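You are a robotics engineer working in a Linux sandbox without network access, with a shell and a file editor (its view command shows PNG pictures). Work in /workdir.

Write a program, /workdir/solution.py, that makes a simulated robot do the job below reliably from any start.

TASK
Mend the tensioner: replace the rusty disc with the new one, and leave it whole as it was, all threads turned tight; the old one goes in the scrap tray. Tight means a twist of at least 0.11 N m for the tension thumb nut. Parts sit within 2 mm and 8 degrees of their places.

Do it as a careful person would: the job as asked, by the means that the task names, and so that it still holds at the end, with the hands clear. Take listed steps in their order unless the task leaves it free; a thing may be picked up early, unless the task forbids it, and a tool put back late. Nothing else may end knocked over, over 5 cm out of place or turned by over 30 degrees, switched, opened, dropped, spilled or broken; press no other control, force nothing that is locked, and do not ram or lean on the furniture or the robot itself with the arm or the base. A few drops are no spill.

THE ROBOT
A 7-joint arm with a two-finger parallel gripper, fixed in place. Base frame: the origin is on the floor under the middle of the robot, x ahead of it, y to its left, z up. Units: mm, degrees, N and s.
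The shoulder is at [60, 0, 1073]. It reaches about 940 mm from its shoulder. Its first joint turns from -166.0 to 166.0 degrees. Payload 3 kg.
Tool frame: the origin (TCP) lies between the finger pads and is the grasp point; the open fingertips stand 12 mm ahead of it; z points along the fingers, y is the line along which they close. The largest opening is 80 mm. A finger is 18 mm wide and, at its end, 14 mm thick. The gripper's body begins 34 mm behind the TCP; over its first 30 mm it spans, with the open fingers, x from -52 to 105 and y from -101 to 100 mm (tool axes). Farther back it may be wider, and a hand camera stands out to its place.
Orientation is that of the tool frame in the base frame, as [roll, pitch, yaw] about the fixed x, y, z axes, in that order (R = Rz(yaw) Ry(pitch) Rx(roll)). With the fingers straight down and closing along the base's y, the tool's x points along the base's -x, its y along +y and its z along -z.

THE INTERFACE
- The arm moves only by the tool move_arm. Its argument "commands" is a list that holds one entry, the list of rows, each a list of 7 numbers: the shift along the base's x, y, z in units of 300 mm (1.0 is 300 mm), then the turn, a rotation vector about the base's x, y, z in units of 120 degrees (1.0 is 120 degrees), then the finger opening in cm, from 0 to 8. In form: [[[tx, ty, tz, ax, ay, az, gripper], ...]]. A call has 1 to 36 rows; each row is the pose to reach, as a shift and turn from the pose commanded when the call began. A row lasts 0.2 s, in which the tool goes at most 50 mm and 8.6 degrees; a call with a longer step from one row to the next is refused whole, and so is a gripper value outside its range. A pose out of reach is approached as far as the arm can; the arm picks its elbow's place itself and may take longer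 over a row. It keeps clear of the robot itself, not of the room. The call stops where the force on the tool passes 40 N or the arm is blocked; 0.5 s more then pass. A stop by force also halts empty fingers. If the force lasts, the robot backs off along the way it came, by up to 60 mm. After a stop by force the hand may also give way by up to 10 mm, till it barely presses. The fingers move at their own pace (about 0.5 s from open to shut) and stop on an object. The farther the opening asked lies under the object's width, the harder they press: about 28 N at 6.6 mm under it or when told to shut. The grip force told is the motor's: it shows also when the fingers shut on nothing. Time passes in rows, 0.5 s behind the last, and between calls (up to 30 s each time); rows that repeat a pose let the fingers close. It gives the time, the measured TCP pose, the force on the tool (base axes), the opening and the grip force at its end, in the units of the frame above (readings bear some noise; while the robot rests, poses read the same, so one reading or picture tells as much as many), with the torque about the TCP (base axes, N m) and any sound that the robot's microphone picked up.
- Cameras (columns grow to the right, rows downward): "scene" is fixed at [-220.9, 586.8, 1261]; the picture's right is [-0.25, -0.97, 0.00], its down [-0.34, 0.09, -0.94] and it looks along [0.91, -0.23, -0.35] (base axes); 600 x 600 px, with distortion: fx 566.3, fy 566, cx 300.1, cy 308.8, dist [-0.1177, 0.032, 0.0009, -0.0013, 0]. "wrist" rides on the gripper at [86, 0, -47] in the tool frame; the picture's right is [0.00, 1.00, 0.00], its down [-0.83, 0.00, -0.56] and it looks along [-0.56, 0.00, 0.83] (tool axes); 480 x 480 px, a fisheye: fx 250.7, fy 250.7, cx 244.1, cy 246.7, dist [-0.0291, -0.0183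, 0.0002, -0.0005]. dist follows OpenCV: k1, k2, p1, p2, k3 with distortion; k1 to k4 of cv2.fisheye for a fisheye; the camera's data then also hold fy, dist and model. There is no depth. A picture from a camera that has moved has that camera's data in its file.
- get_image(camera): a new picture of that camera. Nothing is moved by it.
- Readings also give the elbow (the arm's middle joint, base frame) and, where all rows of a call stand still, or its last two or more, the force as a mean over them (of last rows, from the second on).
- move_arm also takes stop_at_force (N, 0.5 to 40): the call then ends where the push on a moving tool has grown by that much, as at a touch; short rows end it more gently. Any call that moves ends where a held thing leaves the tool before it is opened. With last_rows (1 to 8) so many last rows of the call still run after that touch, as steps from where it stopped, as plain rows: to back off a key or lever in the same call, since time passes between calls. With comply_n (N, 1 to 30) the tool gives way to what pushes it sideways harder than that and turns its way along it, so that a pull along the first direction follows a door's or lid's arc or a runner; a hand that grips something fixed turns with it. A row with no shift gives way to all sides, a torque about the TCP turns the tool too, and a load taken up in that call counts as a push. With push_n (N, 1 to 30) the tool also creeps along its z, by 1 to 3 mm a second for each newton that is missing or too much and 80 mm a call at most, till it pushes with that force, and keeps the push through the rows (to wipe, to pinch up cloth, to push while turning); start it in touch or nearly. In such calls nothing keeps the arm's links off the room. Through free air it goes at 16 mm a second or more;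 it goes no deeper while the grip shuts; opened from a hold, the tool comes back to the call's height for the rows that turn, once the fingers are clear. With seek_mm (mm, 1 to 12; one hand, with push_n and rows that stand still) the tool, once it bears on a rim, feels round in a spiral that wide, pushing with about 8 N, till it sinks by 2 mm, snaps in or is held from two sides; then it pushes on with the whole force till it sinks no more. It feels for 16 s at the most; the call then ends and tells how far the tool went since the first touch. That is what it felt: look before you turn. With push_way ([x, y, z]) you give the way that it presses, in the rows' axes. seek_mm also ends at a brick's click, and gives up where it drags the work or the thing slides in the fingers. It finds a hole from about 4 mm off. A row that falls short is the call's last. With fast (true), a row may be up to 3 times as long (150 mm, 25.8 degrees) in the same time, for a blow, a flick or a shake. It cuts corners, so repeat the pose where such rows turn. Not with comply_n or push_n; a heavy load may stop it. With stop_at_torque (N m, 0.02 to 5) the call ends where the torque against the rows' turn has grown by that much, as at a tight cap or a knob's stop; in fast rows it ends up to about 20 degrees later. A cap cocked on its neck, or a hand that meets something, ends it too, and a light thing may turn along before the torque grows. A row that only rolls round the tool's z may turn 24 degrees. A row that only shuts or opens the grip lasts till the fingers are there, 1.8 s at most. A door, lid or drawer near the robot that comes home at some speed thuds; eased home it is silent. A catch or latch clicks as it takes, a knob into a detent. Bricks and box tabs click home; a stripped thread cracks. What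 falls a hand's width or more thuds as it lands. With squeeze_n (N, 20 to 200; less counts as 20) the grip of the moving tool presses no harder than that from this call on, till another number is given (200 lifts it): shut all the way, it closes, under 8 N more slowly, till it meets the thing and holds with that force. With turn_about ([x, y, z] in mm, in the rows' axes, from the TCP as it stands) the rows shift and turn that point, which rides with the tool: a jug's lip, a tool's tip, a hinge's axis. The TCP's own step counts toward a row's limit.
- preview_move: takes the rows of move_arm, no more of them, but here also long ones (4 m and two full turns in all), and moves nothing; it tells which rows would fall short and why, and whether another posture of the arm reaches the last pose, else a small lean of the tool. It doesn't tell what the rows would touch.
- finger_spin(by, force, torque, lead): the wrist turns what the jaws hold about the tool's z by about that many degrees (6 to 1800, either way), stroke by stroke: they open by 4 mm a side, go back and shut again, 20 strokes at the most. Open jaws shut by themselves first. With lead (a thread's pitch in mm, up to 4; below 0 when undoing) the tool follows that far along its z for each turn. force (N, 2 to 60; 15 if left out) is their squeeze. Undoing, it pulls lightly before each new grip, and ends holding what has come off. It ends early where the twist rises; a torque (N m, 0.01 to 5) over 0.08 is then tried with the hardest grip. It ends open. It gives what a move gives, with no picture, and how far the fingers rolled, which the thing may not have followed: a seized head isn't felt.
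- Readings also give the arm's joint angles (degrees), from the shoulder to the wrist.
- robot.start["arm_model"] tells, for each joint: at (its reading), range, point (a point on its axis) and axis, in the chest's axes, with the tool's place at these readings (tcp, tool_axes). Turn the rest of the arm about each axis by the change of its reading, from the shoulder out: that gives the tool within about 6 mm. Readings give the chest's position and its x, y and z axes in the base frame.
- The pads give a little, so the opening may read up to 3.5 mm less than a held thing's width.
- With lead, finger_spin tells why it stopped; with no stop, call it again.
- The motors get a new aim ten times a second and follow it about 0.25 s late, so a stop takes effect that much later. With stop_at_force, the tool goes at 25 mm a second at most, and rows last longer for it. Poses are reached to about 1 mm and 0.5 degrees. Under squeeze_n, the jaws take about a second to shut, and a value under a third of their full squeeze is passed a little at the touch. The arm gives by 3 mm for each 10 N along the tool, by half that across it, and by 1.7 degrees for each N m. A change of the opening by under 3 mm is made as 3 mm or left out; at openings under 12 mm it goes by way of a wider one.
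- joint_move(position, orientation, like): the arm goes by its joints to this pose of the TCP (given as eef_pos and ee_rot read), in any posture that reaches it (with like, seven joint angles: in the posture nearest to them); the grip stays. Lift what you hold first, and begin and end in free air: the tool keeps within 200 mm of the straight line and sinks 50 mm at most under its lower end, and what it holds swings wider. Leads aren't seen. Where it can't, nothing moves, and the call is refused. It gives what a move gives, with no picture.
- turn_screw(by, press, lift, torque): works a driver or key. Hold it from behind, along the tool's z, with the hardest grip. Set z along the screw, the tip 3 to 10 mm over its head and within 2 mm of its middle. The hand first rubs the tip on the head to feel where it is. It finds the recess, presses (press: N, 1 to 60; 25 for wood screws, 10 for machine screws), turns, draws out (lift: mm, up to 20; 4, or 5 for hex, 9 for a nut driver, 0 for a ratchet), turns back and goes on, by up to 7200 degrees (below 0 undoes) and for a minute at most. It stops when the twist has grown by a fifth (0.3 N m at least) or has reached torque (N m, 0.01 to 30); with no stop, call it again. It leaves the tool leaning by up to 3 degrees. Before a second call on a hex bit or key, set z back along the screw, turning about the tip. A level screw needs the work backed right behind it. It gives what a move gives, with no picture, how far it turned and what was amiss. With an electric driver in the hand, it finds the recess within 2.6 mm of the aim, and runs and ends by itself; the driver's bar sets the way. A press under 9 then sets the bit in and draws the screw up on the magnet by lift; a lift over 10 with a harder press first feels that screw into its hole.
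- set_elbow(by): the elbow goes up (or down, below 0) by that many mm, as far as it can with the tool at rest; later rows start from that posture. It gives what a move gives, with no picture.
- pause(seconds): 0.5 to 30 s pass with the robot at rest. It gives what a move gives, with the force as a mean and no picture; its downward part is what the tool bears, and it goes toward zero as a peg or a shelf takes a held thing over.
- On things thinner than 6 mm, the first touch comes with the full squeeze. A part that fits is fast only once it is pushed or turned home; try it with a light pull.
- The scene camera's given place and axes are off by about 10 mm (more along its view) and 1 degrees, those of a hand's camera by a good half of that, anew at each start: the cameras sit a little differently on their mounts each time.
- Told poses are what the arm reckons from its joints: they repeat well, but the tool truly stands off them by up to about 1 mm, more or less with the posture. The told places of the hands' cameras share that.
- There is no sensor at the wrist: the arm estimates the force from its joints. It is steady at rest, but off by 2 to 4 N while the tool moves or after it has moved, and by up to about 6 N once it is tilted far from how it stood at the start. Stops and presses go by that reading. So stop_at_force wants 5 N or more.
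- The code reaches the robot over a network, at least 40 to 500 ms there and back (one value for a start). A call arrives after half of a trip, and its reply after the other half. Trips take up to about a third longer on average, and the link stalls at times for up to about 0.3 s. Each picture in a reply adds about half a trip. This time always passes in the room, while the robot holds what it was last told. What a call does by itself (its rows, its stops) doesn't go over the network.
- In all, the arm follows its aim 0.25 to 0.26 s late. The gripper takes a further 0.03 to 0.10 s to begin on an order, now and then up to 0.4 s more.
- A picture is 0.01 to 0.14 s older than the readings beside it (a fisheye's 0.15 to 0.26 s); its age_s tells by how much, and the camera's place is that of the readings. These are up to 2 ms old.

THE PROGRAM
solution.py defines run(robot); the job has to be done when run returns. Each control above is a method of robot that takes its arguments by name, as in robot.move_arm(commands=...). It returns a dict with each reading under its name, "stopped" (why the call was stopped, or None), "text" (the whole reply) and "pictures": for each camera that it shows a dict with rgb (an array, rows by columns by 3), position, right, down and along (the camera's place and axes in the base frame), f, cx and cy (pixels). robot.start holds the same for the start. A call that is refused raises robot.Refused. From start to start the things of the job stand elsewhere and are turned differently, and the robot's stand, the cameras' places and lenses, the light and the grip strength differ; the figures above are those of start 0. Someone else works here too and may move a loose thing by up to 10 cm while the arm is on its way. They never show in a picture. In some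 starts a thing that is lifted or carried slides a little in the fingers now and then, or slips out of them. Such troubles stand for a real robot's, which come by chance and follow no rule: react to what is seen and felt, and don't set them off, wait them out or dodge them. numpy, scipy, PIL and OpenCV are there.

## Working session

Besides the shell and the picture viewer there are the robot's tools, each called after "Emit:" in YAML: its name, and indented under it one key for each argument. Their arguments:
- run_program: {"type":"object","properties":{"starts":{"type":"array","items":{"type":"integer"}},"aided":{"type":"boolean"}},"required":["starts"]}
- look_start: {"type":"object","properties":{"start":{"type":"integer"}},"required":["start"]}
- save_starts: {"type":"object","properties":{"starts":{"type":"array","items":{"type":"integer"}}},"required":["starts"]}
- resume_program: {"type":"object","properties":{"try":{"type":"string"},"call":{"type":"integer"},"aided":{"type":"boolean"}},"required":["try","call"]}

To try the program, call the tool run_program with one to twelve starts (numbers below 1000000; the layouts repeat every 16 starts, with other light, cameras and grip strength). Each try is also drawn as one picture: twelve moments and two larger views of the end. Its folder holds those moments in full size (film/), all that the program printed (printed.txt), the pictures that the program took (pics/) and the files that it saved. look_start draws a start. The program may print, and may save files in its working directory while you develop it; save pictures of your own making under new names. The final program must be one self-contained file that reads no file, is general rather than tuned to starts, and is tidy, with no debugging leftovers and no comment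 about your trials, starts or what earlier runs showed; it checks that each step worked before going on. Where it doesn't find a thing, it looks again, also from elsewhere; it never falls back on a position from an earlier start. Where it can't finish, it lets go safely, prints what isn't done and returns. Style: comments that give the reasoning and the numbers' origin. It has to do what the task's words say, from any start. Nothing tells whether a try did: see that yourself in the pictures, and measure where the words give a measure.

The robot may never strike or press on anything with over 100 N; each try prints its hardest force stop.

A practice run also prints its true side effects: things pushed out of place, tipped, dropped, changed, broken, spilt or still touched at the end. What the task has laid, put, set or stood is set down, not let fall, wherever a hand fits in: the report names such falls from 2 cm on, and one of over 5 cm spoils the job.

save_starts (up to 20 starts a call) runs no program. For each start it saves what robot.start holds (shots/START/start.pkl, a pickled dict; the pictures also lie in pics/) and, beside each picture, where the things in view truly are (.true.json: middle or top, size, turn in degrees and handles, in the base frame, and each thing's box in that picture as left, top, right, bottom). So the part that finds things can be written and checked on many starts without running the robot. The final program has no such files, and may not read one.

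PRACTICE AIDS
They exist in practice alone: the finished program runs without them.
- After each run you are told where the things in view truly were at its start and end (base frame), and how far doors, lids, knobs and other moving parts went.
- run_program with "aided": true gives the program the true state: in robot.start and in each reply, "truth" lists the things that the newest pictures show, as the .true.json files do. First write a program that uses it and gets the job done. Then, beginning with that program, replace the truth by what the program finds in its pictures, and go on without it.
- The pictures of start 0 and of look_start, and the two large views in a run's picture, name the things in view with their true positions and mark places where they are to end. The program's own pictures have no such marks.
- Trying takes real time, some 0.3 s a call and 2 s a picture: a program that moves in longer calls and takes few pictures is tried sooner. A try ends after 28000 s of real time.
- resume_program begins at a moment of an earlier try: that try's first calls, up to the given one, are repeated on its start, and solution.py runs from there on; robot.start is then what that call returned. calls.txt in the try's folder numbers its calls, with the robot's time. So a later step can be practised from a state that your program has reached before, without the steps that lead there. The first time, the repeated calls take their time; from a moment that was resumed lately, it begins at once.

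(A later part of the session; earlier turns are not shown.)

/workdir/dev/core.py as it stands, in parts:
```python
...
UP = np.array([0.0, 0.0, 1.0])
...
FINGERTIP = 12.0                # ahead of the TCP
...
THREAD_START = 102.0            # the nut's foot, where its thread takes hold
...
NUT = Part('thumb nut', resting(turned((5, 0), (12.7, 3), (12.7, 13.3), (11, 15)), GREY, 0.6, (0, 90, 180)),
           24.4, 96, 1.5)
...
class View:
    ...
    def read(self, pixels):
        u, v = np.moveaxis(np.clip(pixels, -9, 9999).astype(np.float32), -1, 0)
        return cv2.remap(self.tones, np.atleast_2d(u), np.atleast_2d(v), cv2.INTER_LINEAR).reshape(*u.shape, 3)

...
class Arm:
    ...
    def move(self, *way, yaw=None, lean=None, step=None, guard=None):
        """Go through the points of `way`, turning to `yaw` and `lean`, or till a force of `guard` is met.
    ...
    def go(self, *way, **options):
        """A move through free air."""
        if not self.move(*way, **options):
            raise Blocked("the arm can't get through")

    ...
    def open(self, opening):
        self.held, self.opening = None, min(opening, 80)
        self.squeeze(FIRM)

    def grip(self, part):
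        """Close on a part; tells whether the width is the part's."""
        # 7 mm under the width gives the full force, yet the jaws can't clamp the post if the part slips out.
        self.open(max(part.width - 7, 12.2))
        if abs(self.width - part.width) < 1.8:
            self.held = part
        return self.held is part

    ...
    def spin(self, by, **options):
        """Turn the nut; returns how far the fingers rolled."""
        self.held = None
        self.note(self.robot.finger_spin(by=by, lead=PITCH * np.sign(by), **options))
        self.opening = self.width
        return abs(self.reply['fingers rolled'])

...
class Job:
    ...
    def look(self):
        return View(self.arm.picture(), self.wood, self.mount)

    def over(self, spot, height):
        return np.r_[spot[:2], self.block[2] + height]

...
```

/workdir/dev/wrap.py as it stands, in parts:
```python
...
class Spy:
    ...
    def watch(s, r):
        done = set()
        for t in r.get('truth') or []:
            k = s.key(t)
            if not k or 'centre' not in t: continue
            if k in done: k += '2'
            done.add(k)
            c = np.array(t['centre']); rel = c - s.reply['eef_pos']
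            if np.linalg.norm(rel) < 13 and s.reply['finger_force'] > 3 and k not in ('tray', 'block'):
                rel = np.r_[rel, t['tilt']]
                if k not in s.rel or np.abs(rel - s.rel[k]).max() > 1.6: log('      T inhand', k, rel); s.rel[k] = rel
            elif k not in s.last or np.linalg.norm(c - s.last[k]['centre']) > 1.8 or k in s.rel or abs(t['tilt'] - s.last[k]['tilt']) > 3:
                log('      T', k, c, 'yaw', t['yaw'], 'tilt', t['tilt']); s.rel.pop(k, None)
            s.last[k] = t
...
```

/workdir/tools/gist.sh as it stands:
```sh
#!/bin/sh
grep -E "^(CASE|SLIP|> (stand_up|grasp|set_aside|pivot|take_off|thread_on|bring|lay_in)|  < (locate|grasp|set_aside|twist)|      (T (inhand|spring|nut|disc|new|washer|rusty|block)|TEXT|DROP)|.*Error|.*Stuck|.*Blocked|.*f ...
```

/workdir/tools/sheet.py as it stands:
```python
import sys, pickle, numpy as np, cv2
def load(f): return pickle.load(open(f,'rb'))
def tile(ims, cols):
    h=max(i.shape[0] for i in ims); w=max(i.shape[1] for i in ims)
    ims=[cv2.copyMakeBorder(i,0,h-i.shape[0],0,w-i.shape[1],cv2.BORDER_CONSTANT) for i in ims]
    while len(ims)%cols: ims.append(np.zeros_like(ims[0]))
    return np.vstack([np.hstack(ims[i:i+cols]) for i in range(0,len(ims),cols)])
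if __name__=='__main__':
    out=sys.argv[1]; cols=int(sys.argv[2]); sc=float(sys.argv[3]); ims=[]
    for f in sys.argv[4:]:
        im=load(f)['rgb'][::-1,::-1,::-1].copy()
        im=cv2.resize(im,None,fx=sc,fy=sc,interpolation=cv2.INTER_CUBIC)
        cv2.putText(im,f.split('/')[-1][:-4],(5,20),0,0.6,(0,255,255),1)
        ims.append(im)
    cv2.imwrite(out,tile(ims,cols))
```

```bash
cd /workdir; grep -n "< refit" runs/031_start29/log.txt | cut -c1-100 | awk 'NR%2==0' | head -40; sh tools/gist.sh runs/031_start29 110 | head -80
```

```text
89:  < refit [599.2 472.5 820.2 130.2]
142:  < refit [505.6 646.6 820.2 135. ]
228:  < refit [506.6 645.8 820.2 181.1]
286:  < refit [506.4 646.  820.2 181.5]
326:  < refit [506.3 646.  820.2 181.3]
338:  < refit [506.5 645.9 820.2 181.4]
370:  < refit [599.4 472.  820.2 130.3]
458:  < refit [506.5 646.1 820.2 181.4]
614:  < refit [506.4 645.9 820.2 181.1]
667:  < refit [506.2 645.9 820.2 181.4]
 T new [391. 705. 842.] yaw -45.0 tilt 180
 T disc [506. 647. 889.] yaw -45.0 tilt 0
 T washer [506. 647. 895.] yaw -45.0 tilt 0
 T spring [506. 647. 907.] yaw -45.0 tilt 0
 T nut [506. 647. 923.] yaw -45.0 tilt 0
 T rusty [506. 647. 884.] yaw -45.0 tilt 180
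 T block [506. 647. 874.] yaw -45.0 tilt 0
 < locate [390.9 704.9 840.2] tilt 0 head 0 match 1.00
> bring thumb nut .
> take_off thumb nut None
 T inhand nut [ 0.7 0. -6.9 0. ]
 #54 t=150.6 finger {'by': -720, 'lead': np.float64(-1.0), 'force': 20} p=[505.4, 647.5, 933.0] r=[179.8, -0.9
 T nut [506. 647. 925.] yaw -45.0 tilt 0
 #56 t=211.4 finger {'by': -720, 'lead': np.float64(-1.0), 'force': 20} p=[505.5, 647.2, 935.0] r=[-179.7, -0.
 T nut [506. 647. 927.] yaw -44.0 tilt 0
 #58 t=272.0 finger {'by': -720, 'lead': np.float64(-1.0), 'force': 20} p=[505.1, 647.1, 936.0] r=[-179.9, 0.2
 T nut [506. 647. 929.] yaw -43.0 tilt 0
 #60 t=290.5 finger {'by': -720, 'lead': np.float64(-1.0), 'force': 20} p=[505.6, 647.2, 942.8] r=[179.9, 0.3,
 T inhand nut [ 0.4 -0.2 -6.8 0. ]
 DROP thumb nut near [ 0.1 0.4 140. ]
 T nut [506. 647. 929.] yaw 171.0 tilt 0
> take_off thumb nut None
 T inhand nut [ 0.6 -0.3 -6.6 0. ]
 #73 t=331.8 finger {'by': -720, 'lead': np.float64(-1.0), 'force': 20} p=[506.6, 646.2, 941.3] r=[179.4, 0.3,
> set_aside thumb nut
 T nut [442. 583. 827.] yaw 155.0 tilt 0
 < locate [442. 582.5 820.2] tilt 0 head 0 match 1.00
 < set_aside True
> bring spring .
> take_off spring None
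 T inhand spring [ 0.9 0. -4.6 0. ]
> set_aside spring
 T spring [499. 540. 829.] yaw 1.0 tilt 0
 < locate [498.7 539.9 820.2] tilt 0 head 0 match 0.86
 < set_aside True
> bring washer .
> take_off washer None
 T inhand washer [ 0.5 -0.3 -10.4 0. ]
> set_aside washer
 T washer [386. 611. 823.] yaw 0.0 tilt 0
 < locate [385.6 610.7 820.2] tilt 0 head 0 match 1.00
 < set_aside True
> bring good disc .
> take_off good disc None
 T inhand disc [ 0.9 0.1 -10.9 0. ]
 DROP good disc near [-0. -0.1 96.9]
 T disc [506. 646. 889.] yaw 1.0 tilt 0
> take_off good disc None
 T inhand disc [ -0.1 -0.6 -10.5 0. ]
> set_aside good disc
 T disc [436. 520. 822.] yaw 0.0 tilt 0
 < locate [435.3 519.5 820.2] tilt 0 head 0 match 1.00
 < set_aside True
> bring rusty disc . 150.62
> take_off rusty disc 150.62
 T inhand rusty [ -0.8 0.2 -8.3 180. ]
> lay_in_tray rusty disc
 T rusty [600. 473. 826.] yaw 1.0 tilt 180
 < locate [599.1 472.8 824.2] tilt 0 head 0 match 0.99
> bring new disc .
 < locate [391.4 705. 840.2] tilt 0 head 0 match 1.00
> grasp new disc 
 T inhand new [ 0.7 0.2 -4.2 180. ]
 < grasp True
> thread_on new disc
 T new [506. 646. 884.] yaw -45.0 tilt 180
 T inhand new [ -0.4 -0.5 -8.3 180. ]
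 T new [506. 646. 884.] yaw -45.0 tilt 180
> bring good disc .
 < locate [435.5 519.5 820.2] tilt 0 head 0 match 1.00
> grasp good disc 
 T inhand disc [ 0.9 0.2 -9.3 0. ]
 < grasp True
> thread_on good disc
 T disc [507. 646. 889.] yaw 0.0 tilt 0
 T inhand disc [ 1. 0. -9.6 0. ]
 T disc [507. 646. 889.] yaw -1.0 tilt 0
> bring washer .
 < locate [385.5 610.6 820.2] tilt 0 head 0 match 1.00
> grasp washer 
```

View /workdir/runs/031_start29/film.png

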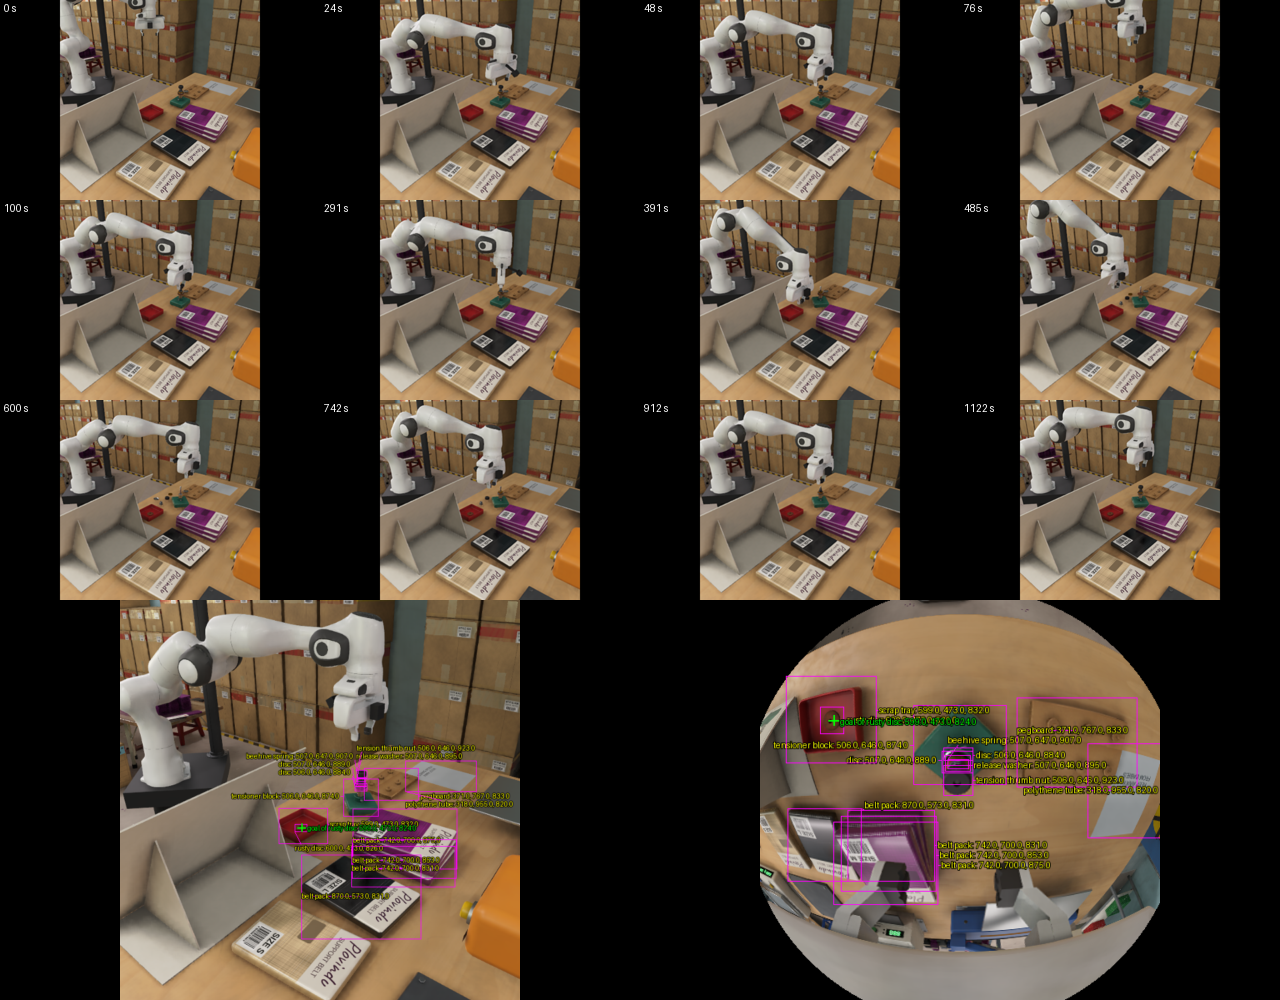

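```bash
cd /workdir; sed -n 126,175p runs/031_start29/log.txt | cut -c1-230; grep -n "refit" runs/031_start24/log.txt | cut -c1-80 | head -8
```

```text
      T nut [506. 647. 929.] yaw -43.0 tilt 0
    #59 t=273.3 move_a 2  p=[505.2, 647.1, 936.0] r=[-179.9, 0.2, 46.7] ez=1172 w=38.6 F=[-0.4, -0.9, -0.9] Tz=-0.01  
    #60 t=290.5 finger  {'by': -720, 'lead': np.float64(-1.0), 'force': 20} p=[505.6, 647.2, 942.8] r=[179.9, 0.3, 76.7] ez=1171 w=24.5 F=[-0.3, 0.4, -2.7] Tz=-0.01 -210.0 it has come off its thread and is still held
      T inhand nut [ 0.4 -0.2 -6.8  0. ]
    #61 t=292.1 move_a 3 {'squeeze_n': 60.0} p=[505.6, 647.2, 942.8] r=[179.9, 0.3, 76.7] ez=1171 w=24.2 F=[-0.2, 0.3, -2.6] Tz=0.0  
      DROP thumb nut near [  0.1   0.4 140. ]
    #62 t=294.1 move_a 3  p=[505.2, 646.9, 959.6] r=[-180.0, -0.2, 76.7] ez=1178 w=31.2 F=[-1.5, -0.2, -1.7] Tz=0.07  
      T nut [506. 647. 929.] yaw 171.0 tilt 0
    #64 t=297.3 move_a 3  p=[505.3, 646.9, 959.7] r=[179.9, -0.2, 76.7] ez=1178 w=17.3 F=[-1.6, -0.3, -1.7] Tz=0.07  
> take_off thumb nut None
> hover_over_post
    #65 t=301.6 move_a 16  p=[505.7, 646.8, 959.9] r=[179.9, 0.1, -32.1] ez=1184 w=17.3 F=[0.7, -0.4, -1.1] Tz=-0.21  
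    #66 t=305.5 move_a 15  p=[505.4, 646.4, 960.4] r=[179.8, 0.2, -134.2] ez=1191 w=17.3 F=[-2.2, -0.6, -2.2] Tz=-0.04  
    #67 t=306.8 move_a 2  p=[505.5, 646.3, 960.3] r=[179.8, 0.2, -134.0] ez=1191 w=17.3 F=[-2.1, -0.4, -2.3] Tz=-0.05  
    #69 picture 14
  < fit ([505.6 646.6 820.2 135. ] [0. 0. 0. 0. 0. 0.] 0.80)
  < refit [505.6 646.6 820.2 135. ]
    #70 t=310.9 move_a 3 {'squeeze_n': 60.0} p=[505.3, 646.9, 960.3] r=[-180.0, 0.0, -134.0] ez=1189 w=39.2 F=[-0.3, 0.0, -1.3] Tz=-0.05  
    #71 t=313.6 move_a 9 {'stop_at_force': 7.0} p=[505.6, 647.0, 935.5] r=[180.0, 0.0, -134.1] ez=1184 w=39.2 F=[-1.1, -1.0, -1.1] Tz=0.13  
    #72 t=315.3 move_a 3 {'squeeze_n': 60.0} p=[505.4, 647.3, 935.6] r=[-179.9, 0.1, -134.1] ez=1184 w=24.3 F=[-1.2, -0.7, -1.9] Tz=0.1  
      T inhand nut [ 0.6 -0.3 -6.6  0. ]
  < close_on True
> unscrew
    #73 t=331.8 finger  {'by': -720, 'lead': np.float64(-1.0), 'force': 20} p=[506.6, 646.2, 941.3] r=[179.4, 0.3, 76.2] ez=1172 w=25.1 F=[-0.5, -0.1, -2.3] Tz=0.12 -211.0 it has come off its thread and is still held
    #74 t=333.3 move_a 3 {'squeeze_n': 60.0} p=[506.6, 646.2, 941.2] r=[179.4, 0.3, 76.2] ez=1172 w=25.1 F=[-0.5, -0.2, -2.3] Tz=0.12  
    #75 t=334.9 move_a 3  p=[505.6, 646.3, 960.6] r=[180.0, -0.2, 76.2] ez=1179 w=25.1 F=[1.2, -1.1, -1.1] Tz=0.03  
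> set_aside thumb nut
  < free_spot [441.8 582.8 820.2]
    #76 t=339.0 move_a 16  p=[505.5, 646.7, 960.6] r=[-180.0, 0.1, -32.1] ez=1185 w=25.1 F=[0.6, 0.9, -2.6] Tz=0.04  
    #77 t=342.9 move_a 15  p=[505.3, 646.7, 960.8] r=[-180.0, 0.0, -134.2] ez=1189 w=25.1 F=[-1.1, 0.2, -1.1] Tz=-0.07  
    #78 t=345.9 move_a 10  p=[441.0, 583.1, 909.7] r=[-180.0, 0.0, -134.2] ez=1280 w=25.1 F=[1.1, -1.8, -1.4] Tz=0.01  
    #80 picture 15
> set_down thumb nut [441.8 582.8 820.2]
    #81 t=349.6 move_a 4  p=[441.6, 583.3, 861.4] r=[-180.0, 0.0, -134.2] ez=1260 w=25.1 F=[1.7, 0.8, -0.8] Tz=0.07  
    #82 t=351.6 move_a 5 {'stop_at_force': 7.0} p=[441.5, 583.3, 843.0] r=[-180.0, 0.0, -134.2] ez=1252 w=25.1 F=[0.5, 0.2, -1.8] Tz=0.0  
    #83 t=354.4 move_a 8 {'stop_at_force': 7.0} p=[442.2, 583.7, 833.3] r=[-180.0, 0.0, -134.2] ez=1247 w=25.1 F=[-0.4, -0.4, -1.7] Tz=0.13  stopped in row 8: the force on the tool changed by as much as was asked; the commanded po
    #84 t=356.1 move_a 3 {'squeeze_n': 60.0} p=[442.0, 582.2, 833.3] r=[-180.0, 0.0, -134.2] ez=1247 w=31.0 F=[-0.9, 0.7, -0.9] Tz=-0.04  
      T nut [442. 583. 827.] yaw 155.0 tilt 0
    #85 t=358.3 move_a 6  p=[442.2, 583.1, 883.1] r=[-180.0, 0.0, -134.2] ez=1269 w=31.0 F=[0.3, -1.7, -1.8] Tz=0.03  
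  < set_down True
> locate thumb nut
> inspect thumb nut [441.8 582.8 820.2]
    #86 t=360.7 move_a 7  p=[490.3, 632.5, 960.3] r=[-180.0, -0.2, -134.7] ez=1224 w=31.0 F=[-0.3, -0.7, -0.1] Tz=0.0  
    #88 picture 16
    #89 t=365.4 move_a 6  p=[441.6, 582.4, 902.8] r=[-180.0, -0.2, -134.7] ez=1277 w=31.0 F=[0.5, 1.0, 0.0] Tz=0.07  
    #91 picture 17
    G [442.  582.5 820.2] tilt 0 head 0 match 1.00 both 1.00 z 819.4
    G [442.6 583.1 820.2] tilt 180 head 0 match 1.00 both 1.00 z 820.7
  < inspect [442.  582.5 820.2] tilt 0 head 0 match 1.00
  < locate [442.  582.5 820.2] tilt 0 head 0 match 1.00
80:  < refit [505.4 647.2 820.7 135.3]
89:  < refit [566.2 526.  820.7 133.3]
112:  < refit [505.6 647.1 820.7 135. ]
142:  < refit [505.4 647.3 820.7 134.9]
198:  < refit [506.9 647.9 820.7  75.9]
233:  < refit [507.  648.1 820.7  75.8]
269:  < refit [507.3 648.2 820.7  75.8]
303:  < refit [507.2 648.2 820.7  75.8]
```

```bash
cd /workdir; cat dev/mk.py; sed -n 68,76p runs/031_start29/calls.txt | cut -c1-160
```

```text
"""mk.py rundir call script.py : solution.py = core + wrap + restored job state + script (defines trial(job))"""
from util import *
d,call,script=sys.argv[1],int(sys.argv[2]),sys.argv[3:]
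pose,mount,wood=calib(d); lies={}; cur=None; tray=None; block=pose; held=None; last=None
N={'thumb nut':'NUT','spring':'SPRING','washer':'WASHER','good disc':'DISC','new disc':'NEW','rusty disc':'RUSTY'}
vec=lambda l:[float(x) for x in re.findall(r'\[([^\]]*)\]',l)[0].split()]
for l in open(d+'/log.txt'):
    m=re.match(r'\s+#(\d+) ',l)
    if m and int(m[1])>call: break
    m=re.match(r'> (locate|pick_up|take_off|thread_on|leave_on_post|set_down) (thumb nut|spring|washer|good disc|new disc|rusty disc)',l)
    if m: cur=N[m[2]]
    if '< locate' in l: lies[cur]=vec(l)
    if "< pick_up True" in l or "< grasp True" in l: lies.pop(cur,None)
    if '< refit' in l:
        v=vec(l)
        if np.hypot(v[0]-pose[0],v[1]-pose[1])<30: block=v
        else: tray=v
state=f'''

def restored(robot):
    robot.start = dict(robot.start); robot.start.setdefault('arm_model', {{'range': [[-164.0, 164.0], [-99.0, 99.0], [-164.0, 164.0], [6.0, 174.0], [-164.0, 164.0], [-33.0, 179.0], [-209.0, 119.0]]}})
    job = Job(robot); job.block = np.array({list(map(float,block))}); job.tray = np.array({tray}); job.mount = np.array({mount.tolist()}); job.wood = np.array({wood.tolist()})
    job.yaw = 225 + wrapped(job.block[3] - 225, 90); job.lies = {{{', '.join(f'{k}: np.array({v})' for k,v in lies.items())}}}
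    return job
def finish(job, first):
    steps = list(job.steps()); i = [n for n, _ in steps].index(first)
    for n, f in steps[i:]: f()
    print('Done'); job.withdraw()
def real_run(robot): trial(restored(robot))
'''
open('solution.py','w').write(open('dev/core.py').read()+open('dev/wrap.py').read()+state+''.join(open(s).read() for s in script)); print(block,tray,lies)
68 308.3 s pause
69 308.9 s get_image
70 310.9 s move_arm
71 313.6 s move_arm
72 315.3 s move_arm
73 331.8 s finger_spin
74 333.3 s move_arm
75 334.9 s move_arm
76 339.0 s move_arm
```

```bash
cd /workdir; export OMP_NUM_THREADS=1
python - <<'E'
s=open('dev/wrap.py').read()
s=s.replace("or abs(t['tilt'] - s.last[k]['tilt']) > 3:", "or abs(t['tilt'] - s.last[k]['tilt']) > 3 or k == 'block' and abs(t['yaw'] - s.last[k]['yaw']) > 1:")
open('dev/wrap.py','w').write(s)
E
cat > dev/x_nut.py <<'E'

def trial(job):
    arm = job.arm; arm.opening = 17.4
    for by in (-10, -20, -30, -60):
        arm.spin(by, force=20)
        if arm.width < NUT.width + 2: break
        arm.go(job.over(job.block, THREAD_START + FINGERTIP + NUT.bite), step=3)
    arm.grip(NUT)
    arm.move(arm.aim + 10 * UP, step=1, guard=7)
    job.look()
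E
cd dev; python mk.py ../runs/031_start29 72 x_nut.py 2>&1 | tail -3; cd ..; python dev/mk.py runs/031_start29 72 dev/x_nut.py
```

```text
  File "/workdir/dev/util.py", line 4, in <module>
    from sheet import tile,load
ModuleNotFoundError: No module named 'sheet'
[505.6, 646.6, 820.2, 135.0] [599.2, 472.5, 820.2, 130.2] {'NEW': [390.9, 704.9, 840.2]}
```

Emit:
resume_program:
  try: "031_start29"
  call: 72
  aided: true

```text
start 29: the program ran to its end; ended at 370 s after 12 calls; force stops 0; side effects: tension knob is still touched; picture: runs/032_start29/film.png
truly, at the start (base frame, mm): disc middle [391.0, 705.0, 842.0], turned -45.0 degrees; disc middle [506.0, 647.0, 889.0], turned -45.0 degrees; release washer middle [506.0, 647.0, 895.0], turned -45.0 degrees; beehive spring middle [506.0, 647.0, 907.0], turned -45.0 degrees; tension thumb nut middle [506.0, 647.0, 923.0], turned -45.0 degrees; rusty disc middle [506.0, 647.0, 884.0], turned -45.0 degrees; scrap tray top [599.0, 473.0, 824.0], turned -50.0 degrees
truly, at the end (base frame, mm): disc middle [391.0, 705.0, 842.0], turned -45.0 degrees; disc middle [506.0, 646.0, 889.0], turned -16.0 degrees; release washer middle [506.0, 646.0, 895.0], turned -16.0 degrees; beehive spring middle [506.0, 646.0, 907.0], turned -16.0 degrees; tension thumb nut middle [506.0, 646.0, 940.0], turned -157.0 degrees; rusty disc middle [506.0, 646.0, 884.0], turned -16.0 degrees; scrap tray top [599.0, 473.0, 824.0], turned -50.0 degrees; tensioner block middle [506.0, 646.0, 874.0], turned -16.0 degrees; pegboard middle [371.0, 767.0, 833.0], turned -45.0 degrees; scrap tray middle [599.0, 473.0, 832.0], turned -50.0 degrees; belt pack middle [742.0, 700.0, 875.0], turned -39.0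 degrees; belt pack middle [742.0, 700.0, 853.0], turned -42.0 degrees; belt pack middle [742.0, 700.0, 831.0], turned -45.0 degrees; polythene tube middle [318.0, 955.0, 820.0], its own corners [[194.0, 937.0, 820.0], [301.0, 831.0, 820.0], [442.0, 972.0, 820.0], [336.0, 1078.0, 820.0]], 100% lying open; belt pack middle [870.0, 573.0, 831.0], turned -49.0 degrees
```

```bash
cd /workdir; cut -c1-250 runs/032_start29/log.txt
```

```text
      T new [391. 705. 842.] yaw -45.0 tilt 180
      T disc [506. 647. 889.] yaw -45.0 tilt 0
      T washer [506. 647. 895.] yaw -45.0 tilt 0
      T spring [506. 647. 907.] yaw -45.0 tilt 0
      T inhand nut [ 0.6 -0.4 -6.8  0. ]
      T rusty [506. 647. 884.] yaw -45.0 tilt 180
      T block [506. 647. 874.] yaw -45.0 tilt 0
      T board [371. 767. 833.] yaw -45.0 tilt 0
      T tray [599. 473. 832.] yaw -50.0 tilt 0
    #1 t=325.7 finger  {'by': -10, 'lead': np.float64(-1.0), 'force': 20} p=[505.4, 647.1, 935.7] r=[-179.9, 0.1, -126.7] ez=1184 w=38.2 F=[2.1, -0.3, -1.3] Tz=0.15 -9.0 
      T nut [506. 647. 929.] yaw 177.0 tilt 0
      T block [506. 647. 874.] yaw -42.0 tilt 0
    #2 t=327.1 move_a 2  p=[505.4, 647.2, 935.7] r=[-179.9, 0.1, -126.7] ez=1184 w=38.2 F=[2.1, -0.2, -1.2] Tz=0.15  
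    #3 t=333.1 finger  {'by': -20, 'lead': np.float64(-1.0), 'force': 20} p=[505.4, 647.4, 935.7] r=[-180.0, 0.1, -106.9] ez=1183 w=38.6 F=[-0.1, 0.2, -1.6] Tz=0.04 -20.0 
    #4 t=334.4 move_a 2  p=[505.3, 646.2, 935.5] r=[-180.0, 0.1, -106.9] ez=1185 w=38.6 F=[-1.1, 1.0, -2.1] Tz=-0.02  
    #5 t=346.5 finger  {'by': -30, 'lead': np.float64(-1.0), 'force': 20} p=[504.9, 646.1, 935.3] r=[179.9, 0.1, -107.0] ez=1186 w=39.5 F=[0.0, 0.2, -1.2] Tz=0.1 -30.0 
    #6 t=347.8 move_a 2  p=[505.2, 647.1, 935.4] r=[179.9, 0.1, -107.0] ez=1184 w=39.5 F=[0.9, -1.0, -1.0] Tz=0.01  
    #7 t=361.7 finger  {'by': -60, 'lead': np.float64(-1.0), 'force': 20} p=[505.5, 646.7, 935.5] r=[180.0, 0.0, -48.2] ez=1181 w=40.2 F=[0.6, 0.6, -1.6] Tz=0.19 -60.0 
      T block [506. 646. 874.] yaw -16.0 tilt 0
    #8 t=363.1 move_a 2  p=[505.5, 646.8, 935.6] r=[180.0, 0.0, -48.2] ez=1181 w=40.2 F=[0.6, 0.7, -1.6] Tz=0.17  
    #9 t=364.8 move_a 3 {'squeeze_n': 60.0} p=[505.4, 646.7, 935.6] r=[180.0, 0.0, -48.2] ez=1181 w=25.3 F=[0.3, 0.4, -1.4] Tz=0.18  
      T inhand nut [ 0.6 -0.7 -6.6  0. ]
    #10 t=367.7 move_a 10 {'stop_at_force': 7} p=[505.4, 646.9, 945.8] r=[180.0, 0.0, -48.2] ez=1183 w=25.3 F=[0.2, 0.7, -0.7] Tz=0.04  
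    #12 picture 1
cpu 1.323787281
```

```bash
cd /workdir; for s in 25 30 26; do echo "=== $s"; cat runs/031_start$s/printed.txt | cut -c1-150; n=$(grep -n DROP runs/031_start$s/log.txt | tail -1 | cut -d: -f1); tail -n +$n runs/031_start$s/log.txt | grep -v -E "^    #[0-9]+ t=|< fit" | cut -c1-130 | head -42; done
```

```text
=== 25
The washer slipped out of the fingers.
The washer slipped out of the fingers.
The good disc slipped out of the fingers.
The good disc slipped out of the fingers.
Stopped: the good disc can't be found, or won't go where it should.  Not done: fit the good disc; fit the washer; fit the spring; screw the thumb nut 
      DROP good disc near [-38.2  -7.   48.2]
> pick_up good disc
> locate good disc
> inspect good disc [466.6 428.1 820.4]
    #494 picture 89
    #497 picture 90
    #501 picture 91
> inspect good disc [470.2 433.  828.4]
    #506 picture 92
    #509 picture 93
    #516 picture 94
> inspect good disc [475.  428.8 828.4]
    #521 picture 95
    #524 picture 96
    G [467.1 428.4 844.9] tilt 0 head 0 match 0.83 both 0.74 z 845.8
    G [466.1 428.  849.6] tilt 180 head 0 match 0.89 both 0.96 z 849.6
  < inspect [467.1 428.4 844.9] tilt 0 head 0 match 0.83
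  < locate [467.1 428.4 844.9] tilt 0 head 0 match 0.83
> grasp good disc [135.3 150.3 165.3 180.3 195.3 210.3 225.3 240.3 255.3 270.3 285.3 300.3 315.3 330.3 345.3 360.3 375.3 390.3]
  < close_on False
  < grasp False
> pick_up good disc
> locate good disc
> inspect good disc [467.1 428.4 844.9]
    #536 picture 97
    #539 picture 98
    #543 picture 99
> inspect good disc [471.3 433.4 828.4]
    #548 picture 100
    #551 picture 101
    #558 picture 102
> inspect good disc [474.5 429.1 828.4]
    #563 picture 103
    #566 picture 104
    G [466.7 428.2 844.9] tilt 0 head 0 match 0.79 both 0.85 z 845.5
    G [465.9 427.9 849.3] tilt 180 head 0 match 0.79 both 0.94 z 849.3
  < inspect [466.7 428.2 844.9] tilt 0 head 0 match 0.79
  < locate [466.7 428.2 844.9] tilt 0 head 0 match 0.79
> grasp good disc [135.3 150.3 165.3 180.3 195.3 210.3 225.3 240.3 255.3 270.3 285.3 300.3 315.3 330.3 345.3 360.3 375.3 390.3]
  < close_on False
  < grasp False
> pick_up good disc
=== 30
The washer slipped out of the fingers.
The good disc slipped out of the fingers.
Stopped: the good disc can't be found, or won't go where it should.  Not done: fit the good disc; fit the washer; fit the spring; screw the thumb nut 
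      DROP good disc near [-14.6 -31.9 140. ]
      T disc [585. 417. 822.] yaw -55.0 tilt 0
> pick_up good disc
> locate good disc
    #232 picture 42
> inspect good disc [585.5 416.2 829. ]
    #237 picture 43
    #240 picture 44
    #247 picture 45
> inspect good disc [583.8 417.7 829. ]
    #252 picture 46
    #255 picture 47
    #262 picture 48
> inspect good disc [588.2 415.3 829. ]
    #267 picture 49
    #270 picture 50
    G [587.2 416.9 821. ] tilt 0 head 0 match 0.72 both 0.79 z 819.5
    G [588.9 417.4 821. ] tilt 180 head 0 match 0.94 both 0.78 z 823.2
  < inspect [587.2 416.9 821. ] tilt 0 head 0 match 0.72
  < locate [587.2 416.9 821. ] tilt 0 head 0 match 0.72
> grasp good disc [134.6 149.6 164.6 179.6 194.6 209.6 224.6 239.6 254.6 269.6 284.6 299.6 314.6 329.6 344.6 359.6 374.6 389.6]
  < close_on False
  < grasp False
> pick_up good disc
> locate good disc
> inspect good disc [587.2 416.9 821. ]
    #280 picture 51
    #283 picture 52
    G [586.8 417.  821. ] tilt 0 head 0 match 0.72 both 0.79 z 818.8
    G [588.4 417.6 821. ] tilt 180 head 0 match 0.99 both 0.86 z 822.5
  < inspect [586.8 417.  821. ] tilt 0 head 0 match 0.72
  < locate [586.8 417.  821. ] tilt 0 head 0 match 0.72
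> grasp good disc [134.6 149.6 164.6 179.6 194.6 209.6 224.6 239.6 254.6 269.6 284.6 299.6 314.6 329.6 344.6 359.6 374.6 389.6]
  < close_on False
  < grasp False
> pick_up good disc
> locate good disc
> inspect good disc [586.8 417.  821. ]
    #293 picture 53
    #296 picture 54
    G [587.3 417.1 821. ] tilt 0 head 0 match 0.72 both 0.71 z 819.1
    G [588.9 417.6 821. ] tilt 180 head 0 match 0.94 both 0.83 z 822.8
=== 26
The spring slipped out of the fingers.
The spring slipped out of the fingers.
The spring slipped out of the fingers.
Stopped: the spring can't be found, or won't go where it should.  Not done: take off the spring; take off the washer; take off the good disc; lay the 
      DROP spring near [-38.2   7.6 140. ]
      TEXT heard: thud
      T spring [503. 444. 828.] yaw -114.0 tilt 101
> pick_up spring
> locate spring
> inspect spring [519.  445.6 820. ]
    #420 picture 74
    #424 picture 75
> inspect spring [497.  444.7 828. ]
    #429 picture 76
    #432 picture 77
    G [498. 446. 820.] tilt 102 head 322 match 0.81 both 0.57 z 820.3
> inspect spring [777.3 382.3 828. ]
> inspect spring [652.8  47.5 828. ]
    #441 picture 78
> inspect spring [634.5  31.6 828. ]
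    #446 picture 79
    #451 picture 80
> inspect spring [497.  447.1 828. ]
    #456 picture 81
    #459 picture 82
    G [500.4 445.3 820. ] tilt 0 head 0 match 0.62 both 0.35 z 821.6
    G [498.2 446.3 820. ] tilt 102 head 322 match 0.81 both 0.69 z 820.1
    G [498.2 446.3 820. ] tilt 102 head 322 match 0.81 both 0.68 z 820.1
  < inspect [498.2 446.3 820. ] tilt 102 head 322 match 0.81
  < locate [498.2 446.3 820. ] tilt 102 head 322 match 0.81
> stand_up spring [498.2 446.3 820. ] tilt 102 head 322 match 0.81
> grasp spring (135.01 315.01)
  < close_on False
  < grasp False
> withdraw
cpu 63.130444632
```

```bash
cd /workdir; export OMP_NUM_THREADS=1; cat dev/util.py; grep -n -A7 "> grasp good disc" runs/031_start25/log.txt | tail -22 | cut -c1-170;  grep -n -A7 "> grasp good disc" runs/031_start30/log.txt | head -12 | cut -c1-170; grep -n -A9 "> grasp spring" runs/031_start26/log.txt | tail -10 | cut -c1-170; for s in 25 30 26; do grep "T block" runs/031_start$s/log.txt | head -1; done
```

```text
import sys; sys.path.insert(0,'dev'); sys.path.insert(0,'tools')
from core import *
import pickle,glob,time,json,re
from sheet import tile,load
np.set_printoptions(precision=2,suppress=True,linewidth=200)
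def pics(d): return sorted(glob.glob(f'{d}/pics/*_wrist.png'))
def pic(f):
    p=json.load(open(f[:-4]+'.json')); p['rgb']=cv2.imread(f)[...,::-1].copy()
    for k in ('position','right','down','along'): p[k]=np.array(p[k])
    return p
def draw(v,shapes,pose,reach=3,sc=1,half=None,gamma=1):
    im=cv2.resize(v.camera['rgb'][...,::-1].copy(),None,fx=sc,fy=sc,interpolation=cv2.INTER_CUBIC); im=(255*(im/255.)**gamma).astype(np.uint8)
    for shape in shapes:
        for p in v.project(placed(v.outline(shape,pose,72),pose)): cv2.circle(im,tuple(((p+.5)*sc).astype(int)),1,(0,255,255),-1)
        for p in v.edges(shape,pose,reach)[1]: cv2.circle(im,tuple(((p+.5)*sc).astype(int)),1,(255,0,255),-1)
    if half:
        k=(np.mean([v.project(placed(s.points,pose)).mean(0) for s in shapes],0)*sc).astype(int); im=cv2.copyMakeBorder(im,half,half,half,half,0)[k[1]:k[1]+2*half,k[0]:k[0]+2*half]
    return im[::-1,::-1].copy()
def wood_of(v,pose):
    around=v.read(v.project(turned((70,0),(85,0),(100,0))+pose[:3]))[:,:2]; return WOOD_TONE+np.median(around[np.linalg.norm(around,axis=1)<.2],0)
def calib(d):
    L=open(d+'/log.txt').read()
    m=[l for l in L.split('\n') if '< fit' in l and '0. 0. 0. 0. 0. 0.' not in l][-1]
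    a=re.findall(r'\[([^\]]*)\]',m); pose=np.array(a[0].split(),float); mount=np.array(a[1].split(),float)
    v=View(pic(pics(d)[1])); return pose,mount,wood_of(v,pose)
def numbers(d,after,k=6):
    L=open(d+'/log.txt').read().split('\n'); out=[]
    for i,l in enumerate(L):
        if l.startswith(after):
            q=[int(x.split()[-1]) for x in L[i:i+k] if ' picture ' in x]; out+=q[:1]
    return out
860-    #612 t=1133.5 move_a 16 {'stop_at_force': 7.0} p=[466.8, 429.2, 882.3] r=[179.8, 0.3, -164.7] ez=1271 w=41.9 F=[0.2, -2.0, -1.4] Tz=0.07  stopped in row 3: the fo
861-    #613 t=1134.6 move_a 3 {'squeeze_n': 60.0} p=[467.2, 428.1, 882.5] r=[-179.7, 0.2, -164.7] ez=1270 w=41.9 F=[2.9, -0.6, -0.5] Tz=0.02  
862-  < close_on False
863-  < grasp False
--
904:> grasp good disc [135.3 150.3 165.3 180.3 195.3 210.3 225.3 240.3 255.3 270.3 285.3 300.3 315.3 330.3 345.3 360.3 375.3 390.3]
905-    #651 t=1197.6 move_a 6 {'stop_at_force': 7.0} p=[467.0, 429.0, 882.3] r=[179.8, 0.4, -164.9] ez=1271 w=41.9 F=[-0.8, -1.4, -0.7] Tz=0.24  stopped in row 6: the fo
906-    #652 t=1198.7 move_a 3 {'stop_at_force': 7.0} p=[467.3, 427.9, 882.7] r=[-179.9, -0.2, -164.9] ez=1271 w=41.9 F=[0.4, -3.1, 0.0] Tz=0.24  stopped in row 2: the fo
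907-    #653 t=1199.8 move_a 11 {'stop_at_force': 7.0} p=[467.3, 428.4, 882.4] r=[-179.8, 0.3, -165.0] ez=1270 w=41.9 F=[1.7, -2.1, 0.7] Tz=0.14  stopped in row 3: the fo
908-    #654 t=1201.1 move_a 16 {'stop_at_force': 7.0} p=[467.3, 428.6, 882.2] r=[179.9, 0.2, -165.1] ez=1271 w=41.9 F=[1.1, -0.4, 1.8] Tz=0.21  stopped in row 4: the for
909-    #655 t=1202.3 move_a 3 {'squeeze_n': 60.0} p=[466.4, 428.5, 882.4] r=[179.9, 0.1, -165.0] ez=1271 w=41.9 F=[1.9, -0.6, 0.2] Tz=0.25  
910-  < close_on False
911-  < grasp False
--
952:> grasp good disc [135.3 150.3 165.3 180.3 195.3 210.3 225.3 240.3 255.3 270.3 285.3 300.3 315.3 330.3 345.3 360.3 375.3 390.3]
953-    #693 t=1266.0 move_a 6 {'stop_at_force': 7.0} p=[468.0, 428.7, 882.4] r=[179.9, 0.3, -164.5] ez=1265 w=41.9 F=[0.0, 0.2, 0.0] Tz=0.12  stopped in row 6: the force
954-    #694 t=1267.2 move_a 3 {'stop_at_force': 7.0} p=[467.6, 428.5, 882.4] r=[180.0, 0.3, -164.5] ez=1265 w=41.9 F=[0.6, -3.0, 2.2] Tz=0.0  stopped in row 3: the force
955-    #695 t=1268.2 move_a 11 {'stop_at_force': 7.0} p=[468.3, 428.6, 882.7] r=[179.9, -0.1, -164.6] ez=1265 w=41.9 F=[-0.1, -1.6, 2.5] Tz=0.08  stopped in row 3: the f
956-    #696 t=1269.6 move_a 16 {'stop_at_force': 7.0} p=[468.0, 428.6, 882.4] r=[179.8, 0.3, -164.6] ez=1265 w=41.9 F=[-0.7, -1.2, 1.6] Tz=0.1  stopped in row 4: the for
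957-    #697 t=1270.7 move_a 3 {'squeeze_n': 60.0} p=[467.0, 428.5, 882.5] r=[-179.9, -0.2, -164.6] ez=1265 w=41.9 F=[0.8, -1.2, 1.0] Tz=0.07  
958-  < close_on False
959-  < grasp False
407:> grasp good disc [134.6 149.6 164.6 179.6 194.6 209.6 224.6 239.6 254.6 269.6 284.6 299.6 314.6 329.6 344.6 359.6 374.6 389.6]
408-    #219 t=545.4 move_a 11 {'stop_at_force': 7.0} p=[555.7, 342.9, 853.1] r=[-179.9, -0.1, -135.6] ez=1315 w=41.7 F=[0.2, -0.9, 0.8] Tz=-0.13  
409-    #220 t=548.0 move_a 9 {'stop_at_force': 7.0} p=[555.4, 342.8, 832.9] r=[-179.9, -0.1, -135.6] ez=1306 w=41.7 F=[1.1, 1.1, 3.5] Tz=-0.03  stopped in row 9: the for
410-    #221 t=549.1 move_a 2  p=[555.5, 342.8, 832.9] r=[-179.9, -0.1, -135.6] ez=1306 w=41.7 F=[1.4, 1.5, 2.7] Tz=-0.04  
411-    #222 t=550.7 move_a 3 {'squeeze_n': 60.0} p=[555.5, 342.5, 833.0] r=[179.9, 0.3, -135.6] ez=1307 w=29.6 F=[1.3, 2.0, 0.7] Tz=-0.02  
412-      T inhand disc [ -1.5  -0.5 -10.    0. ]
413-  < close_on True
414-    #223 t=552.4 move_a 5  p=[555.6, 342.5, 852.9] r=[179.9, 0.3, -135.6] ez=1316 w=29.6 F=[-0.9, 1.8, -0.7] Tz=-0.02  
--
466:> grasp good disc [134.6 149.6 164.6 179.6 194.6 209.6 224.6 239.6 254.6 269.6 284.6 299.6 314.6 329.6 344.6 359.6 374.6 389.6]
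467-    #271 t=644.1 move_a 11 {'stop_at_force': 7.0} p=[587.1, 417.5, 859.1] r=[-180.0, 0.0, -150.4] ez=1277 w=41.7 F=[-0.4, -1.0, 0.9] Tz=-0.05  stopped in row 11: the 
468-    #272 t=645.7 move_a 4 {'stop_at_force': 7.0} p=[587.2, 417.7, 859.1] r=[-180.0, 0.1, -150.3] ez=1277 w=41.7 F=[0.4, 2.7, 0.4] Tz=-0.02  stopped in row 4: the forc
646:> grasp spring (135.01 315.01)
647-    #460 t=1121.2 move_a 7  p=[576.0, 434.2, 959.9] r=[-180.0, 0.2, -60.1] ez=1298 w=30.4 F=[-1.9, -1.9, -0.9] Tz=0.08  
648-    #461 t=1127.0 move_a 24  p=[576.3, 433.9, 959.8] r=[-179.9, 0.0, 135.0] ez=1311 w=30.4 F=[0.0, -1.7, -0.7] Tz=0.08  
649-    #462 t=1128.7 move_a 4  p=[498.4, 446.4, 960.3] r=[179.9, 0.0, 135.2] ez=1341 w=30.4 F=[0.3, -1.4, -0.2] Tz=0.02  
650-    #463 t=1134.3 move_a 22 {'stop_at_force': 7.0} p=[498.4, 446.7, 857.1] r=[-179.9, 0.0, 135.2] ez=1305 w=30.4 F=[-0.6, -0.5, 0.0] Tz=0.06  stopped in row 22: the f
651-    #464 t=1136.0 move_a 3 {'stop_at_force': 7.0} p=[498.6, 446.7, 857.1] r=[-179.9, 0.0, 135.2] ez=1305 w=30.4 F=[0.5, -1.4, -0.3] Tz=0.09  stopped in row 3: the for
652-    #465 t=1137.5 move_a 11 {'stop_at_force': 7.0} p=[498.7, 446.9, 857.1] r=[-179.9, 0.0, 135.2] ez=1305 w=30.4 F=[0.1, -2.6, -1.2] Tz=0.08  stopped in row 3: the fo
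653-    #466 t=1139.2 move_a 16 {'stop_at_force': 7.0} p=[498.8, 447.0, 857.1] r=[-179.9, 0.0, 135.2] ez=1304 w=30.4 F=[-0.6, -2.2, 0.0] Tz=0.08  stopped in row 3: the fo
654-    #467 t=1140.8 move_a 3 {'squeeze_n': 60.0} p=[498.8, 447.0, 857.1] r=[-180.0, 0.0, 135.2] ez=1305 w=30.4 F=[-0.7, -2.2, -0.4] Tz=0.08  
655-  < close_on False
      T block [506. 435. 874.] yaw -45.0 tilt 0
      T block [612. 470. 874.] yaw -45.0 tilt 0
      T block [576. 435. 874.] yaw -45.0 tilt 0
```

```bash
cd /workdir; for s in 20 21; do echo "=== $s"; cat runs/031_start$s/printed.txt | cut -c1-150; n=$(grep -n DROP runs/031_start$s/log.txt | tail -1 | cut -d: -f1); tail -n +$n runs/031_start$s/log.txt | grep -v -E "^    #[0-9]+ t=|< fit" | cut -c1-130 | head -44; grep -E "T (block|tray)" runs/031_start$s/log.txt | head -3; done
```

```text
=== 20
The good disc slipped out of the fingers.
The good disc slipped out of the fingers.
The good disc slipped out of the fingers.
The rusty disc slipped out of the fingers.
Stopped: the rusty disc can't be found, or won't go where it should.  Not done: lay the rusty disc in the scrap tray; fit the new disc; fit the good d
      DROP rusty disc near [ 88.4 -78.4 140. ]
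      T rusty [649. 418. 837.] yaw 71.0 tilt 134
> pick_up rusty disc
> locate rusty disc
> inspect rusty disc [680.5 413.9 819.9]
    #274 picture 48
    #278 picture 49
    #282 picture 50
    #286 picture 51
    #290 picture 52
    #294 picture 53
> take_off rusty disc 225.31
> hover_over_post
    #297 picture 54
  < refit [576.7 504.8 819.9 134.7]
  < close_on False
  < close_on False
> pick_up rusty disc
> locate rusty disc
    #313 picture 55
    #317 picture 56
> inspect rusty disc [644.4 412.4 827.9]
    #322 picture 57
    #329 picture 58
    #333 picture 59
    #337 picture 60
> take_off rusty disc 225.31
> hover_over_post
    #340 picture 61
  < refit [576.8 504.7 819.9 134.8]
  < close_on False
  < close_on False
> pick_up rusty disc
> locate rusty disc
    #356 picture 62
    #360 picture 63
> inspect rusty disc [642.  410.4 827.9]
    #365 picture 64
    #372 picture 65
    #376 picture 66
    #380 picture 67
> take_off rusty disc 225.31
> hover_over_post
    #383 picture 68
      T block [576. 506. 874.] yaw -45.0 tilt 0
      T tray [685. 406. 832.] yaw -71.0 tilt 0
=== 21
The spring slipped out of the fingers.
The good disc slipped out of the fingers.
The good disc slipped out of the fingers.
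The new disc slipped out of the fingers.
The washer slipped out of the fingers.
The washer slipped out of the fingers.
The spring slipped out of the fingers.
Stopped: the spring can't be found, or won't go where it should.  Not done: fit the spring; screw the thumb nut on tight.
      DROP spring near [-51.7 -15.3 140. ]
      TEXT heard: thud
> pick_up spring
> locate spring
> inspect spring [505.4 529.6 819.2]
    #454 picture 71
    #458 picture 72
> inspect spring [499.  505.3 827.2]
    #463 picture 73
    #466 picture 74
    #473 picture 75
> inspect spring [497.9 507.6 827.2]
    #478 picture 76
    #481 picture 77
> inspect spring [556.9 199.3 827.2]
    #488 picture 78
    #491 picture 79
> inspect spring [605.7 196.1 827.2]
    #496 picture 80
    #501 picture 81
> inspect spring [504.3 503.5 827.2]
    #506 picture 82
    #509 picture 83
> inspect spring [660.7  39.7 827.2]
    #516 picture 84
    #521 picture 85
> inspect spring [502.2 502.2 827.2]
    #526 picture 86
    #529 picture 87
    #536 picture 88
> inspect spring [499.2 509.3 827.2]
    #541 picture 89
    #544 picture 90
> inspect spring [713.8 564.2 827.2]
> inspect spring [1002.4  430.2  827.2]
> hover_over_post
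    #554 picture 91
  < refit [540.  539.7 819.2 135.3]
> leave_on_post spring
  < close_on False
  < close_on False
  < leave_on_post False
> pick_up spring
> locate spring
      T block [541. 541. 874.] yaw -45.0 tilt 0
      T tray [605. 372. 832.] yaw -66.0 tilt 0
```

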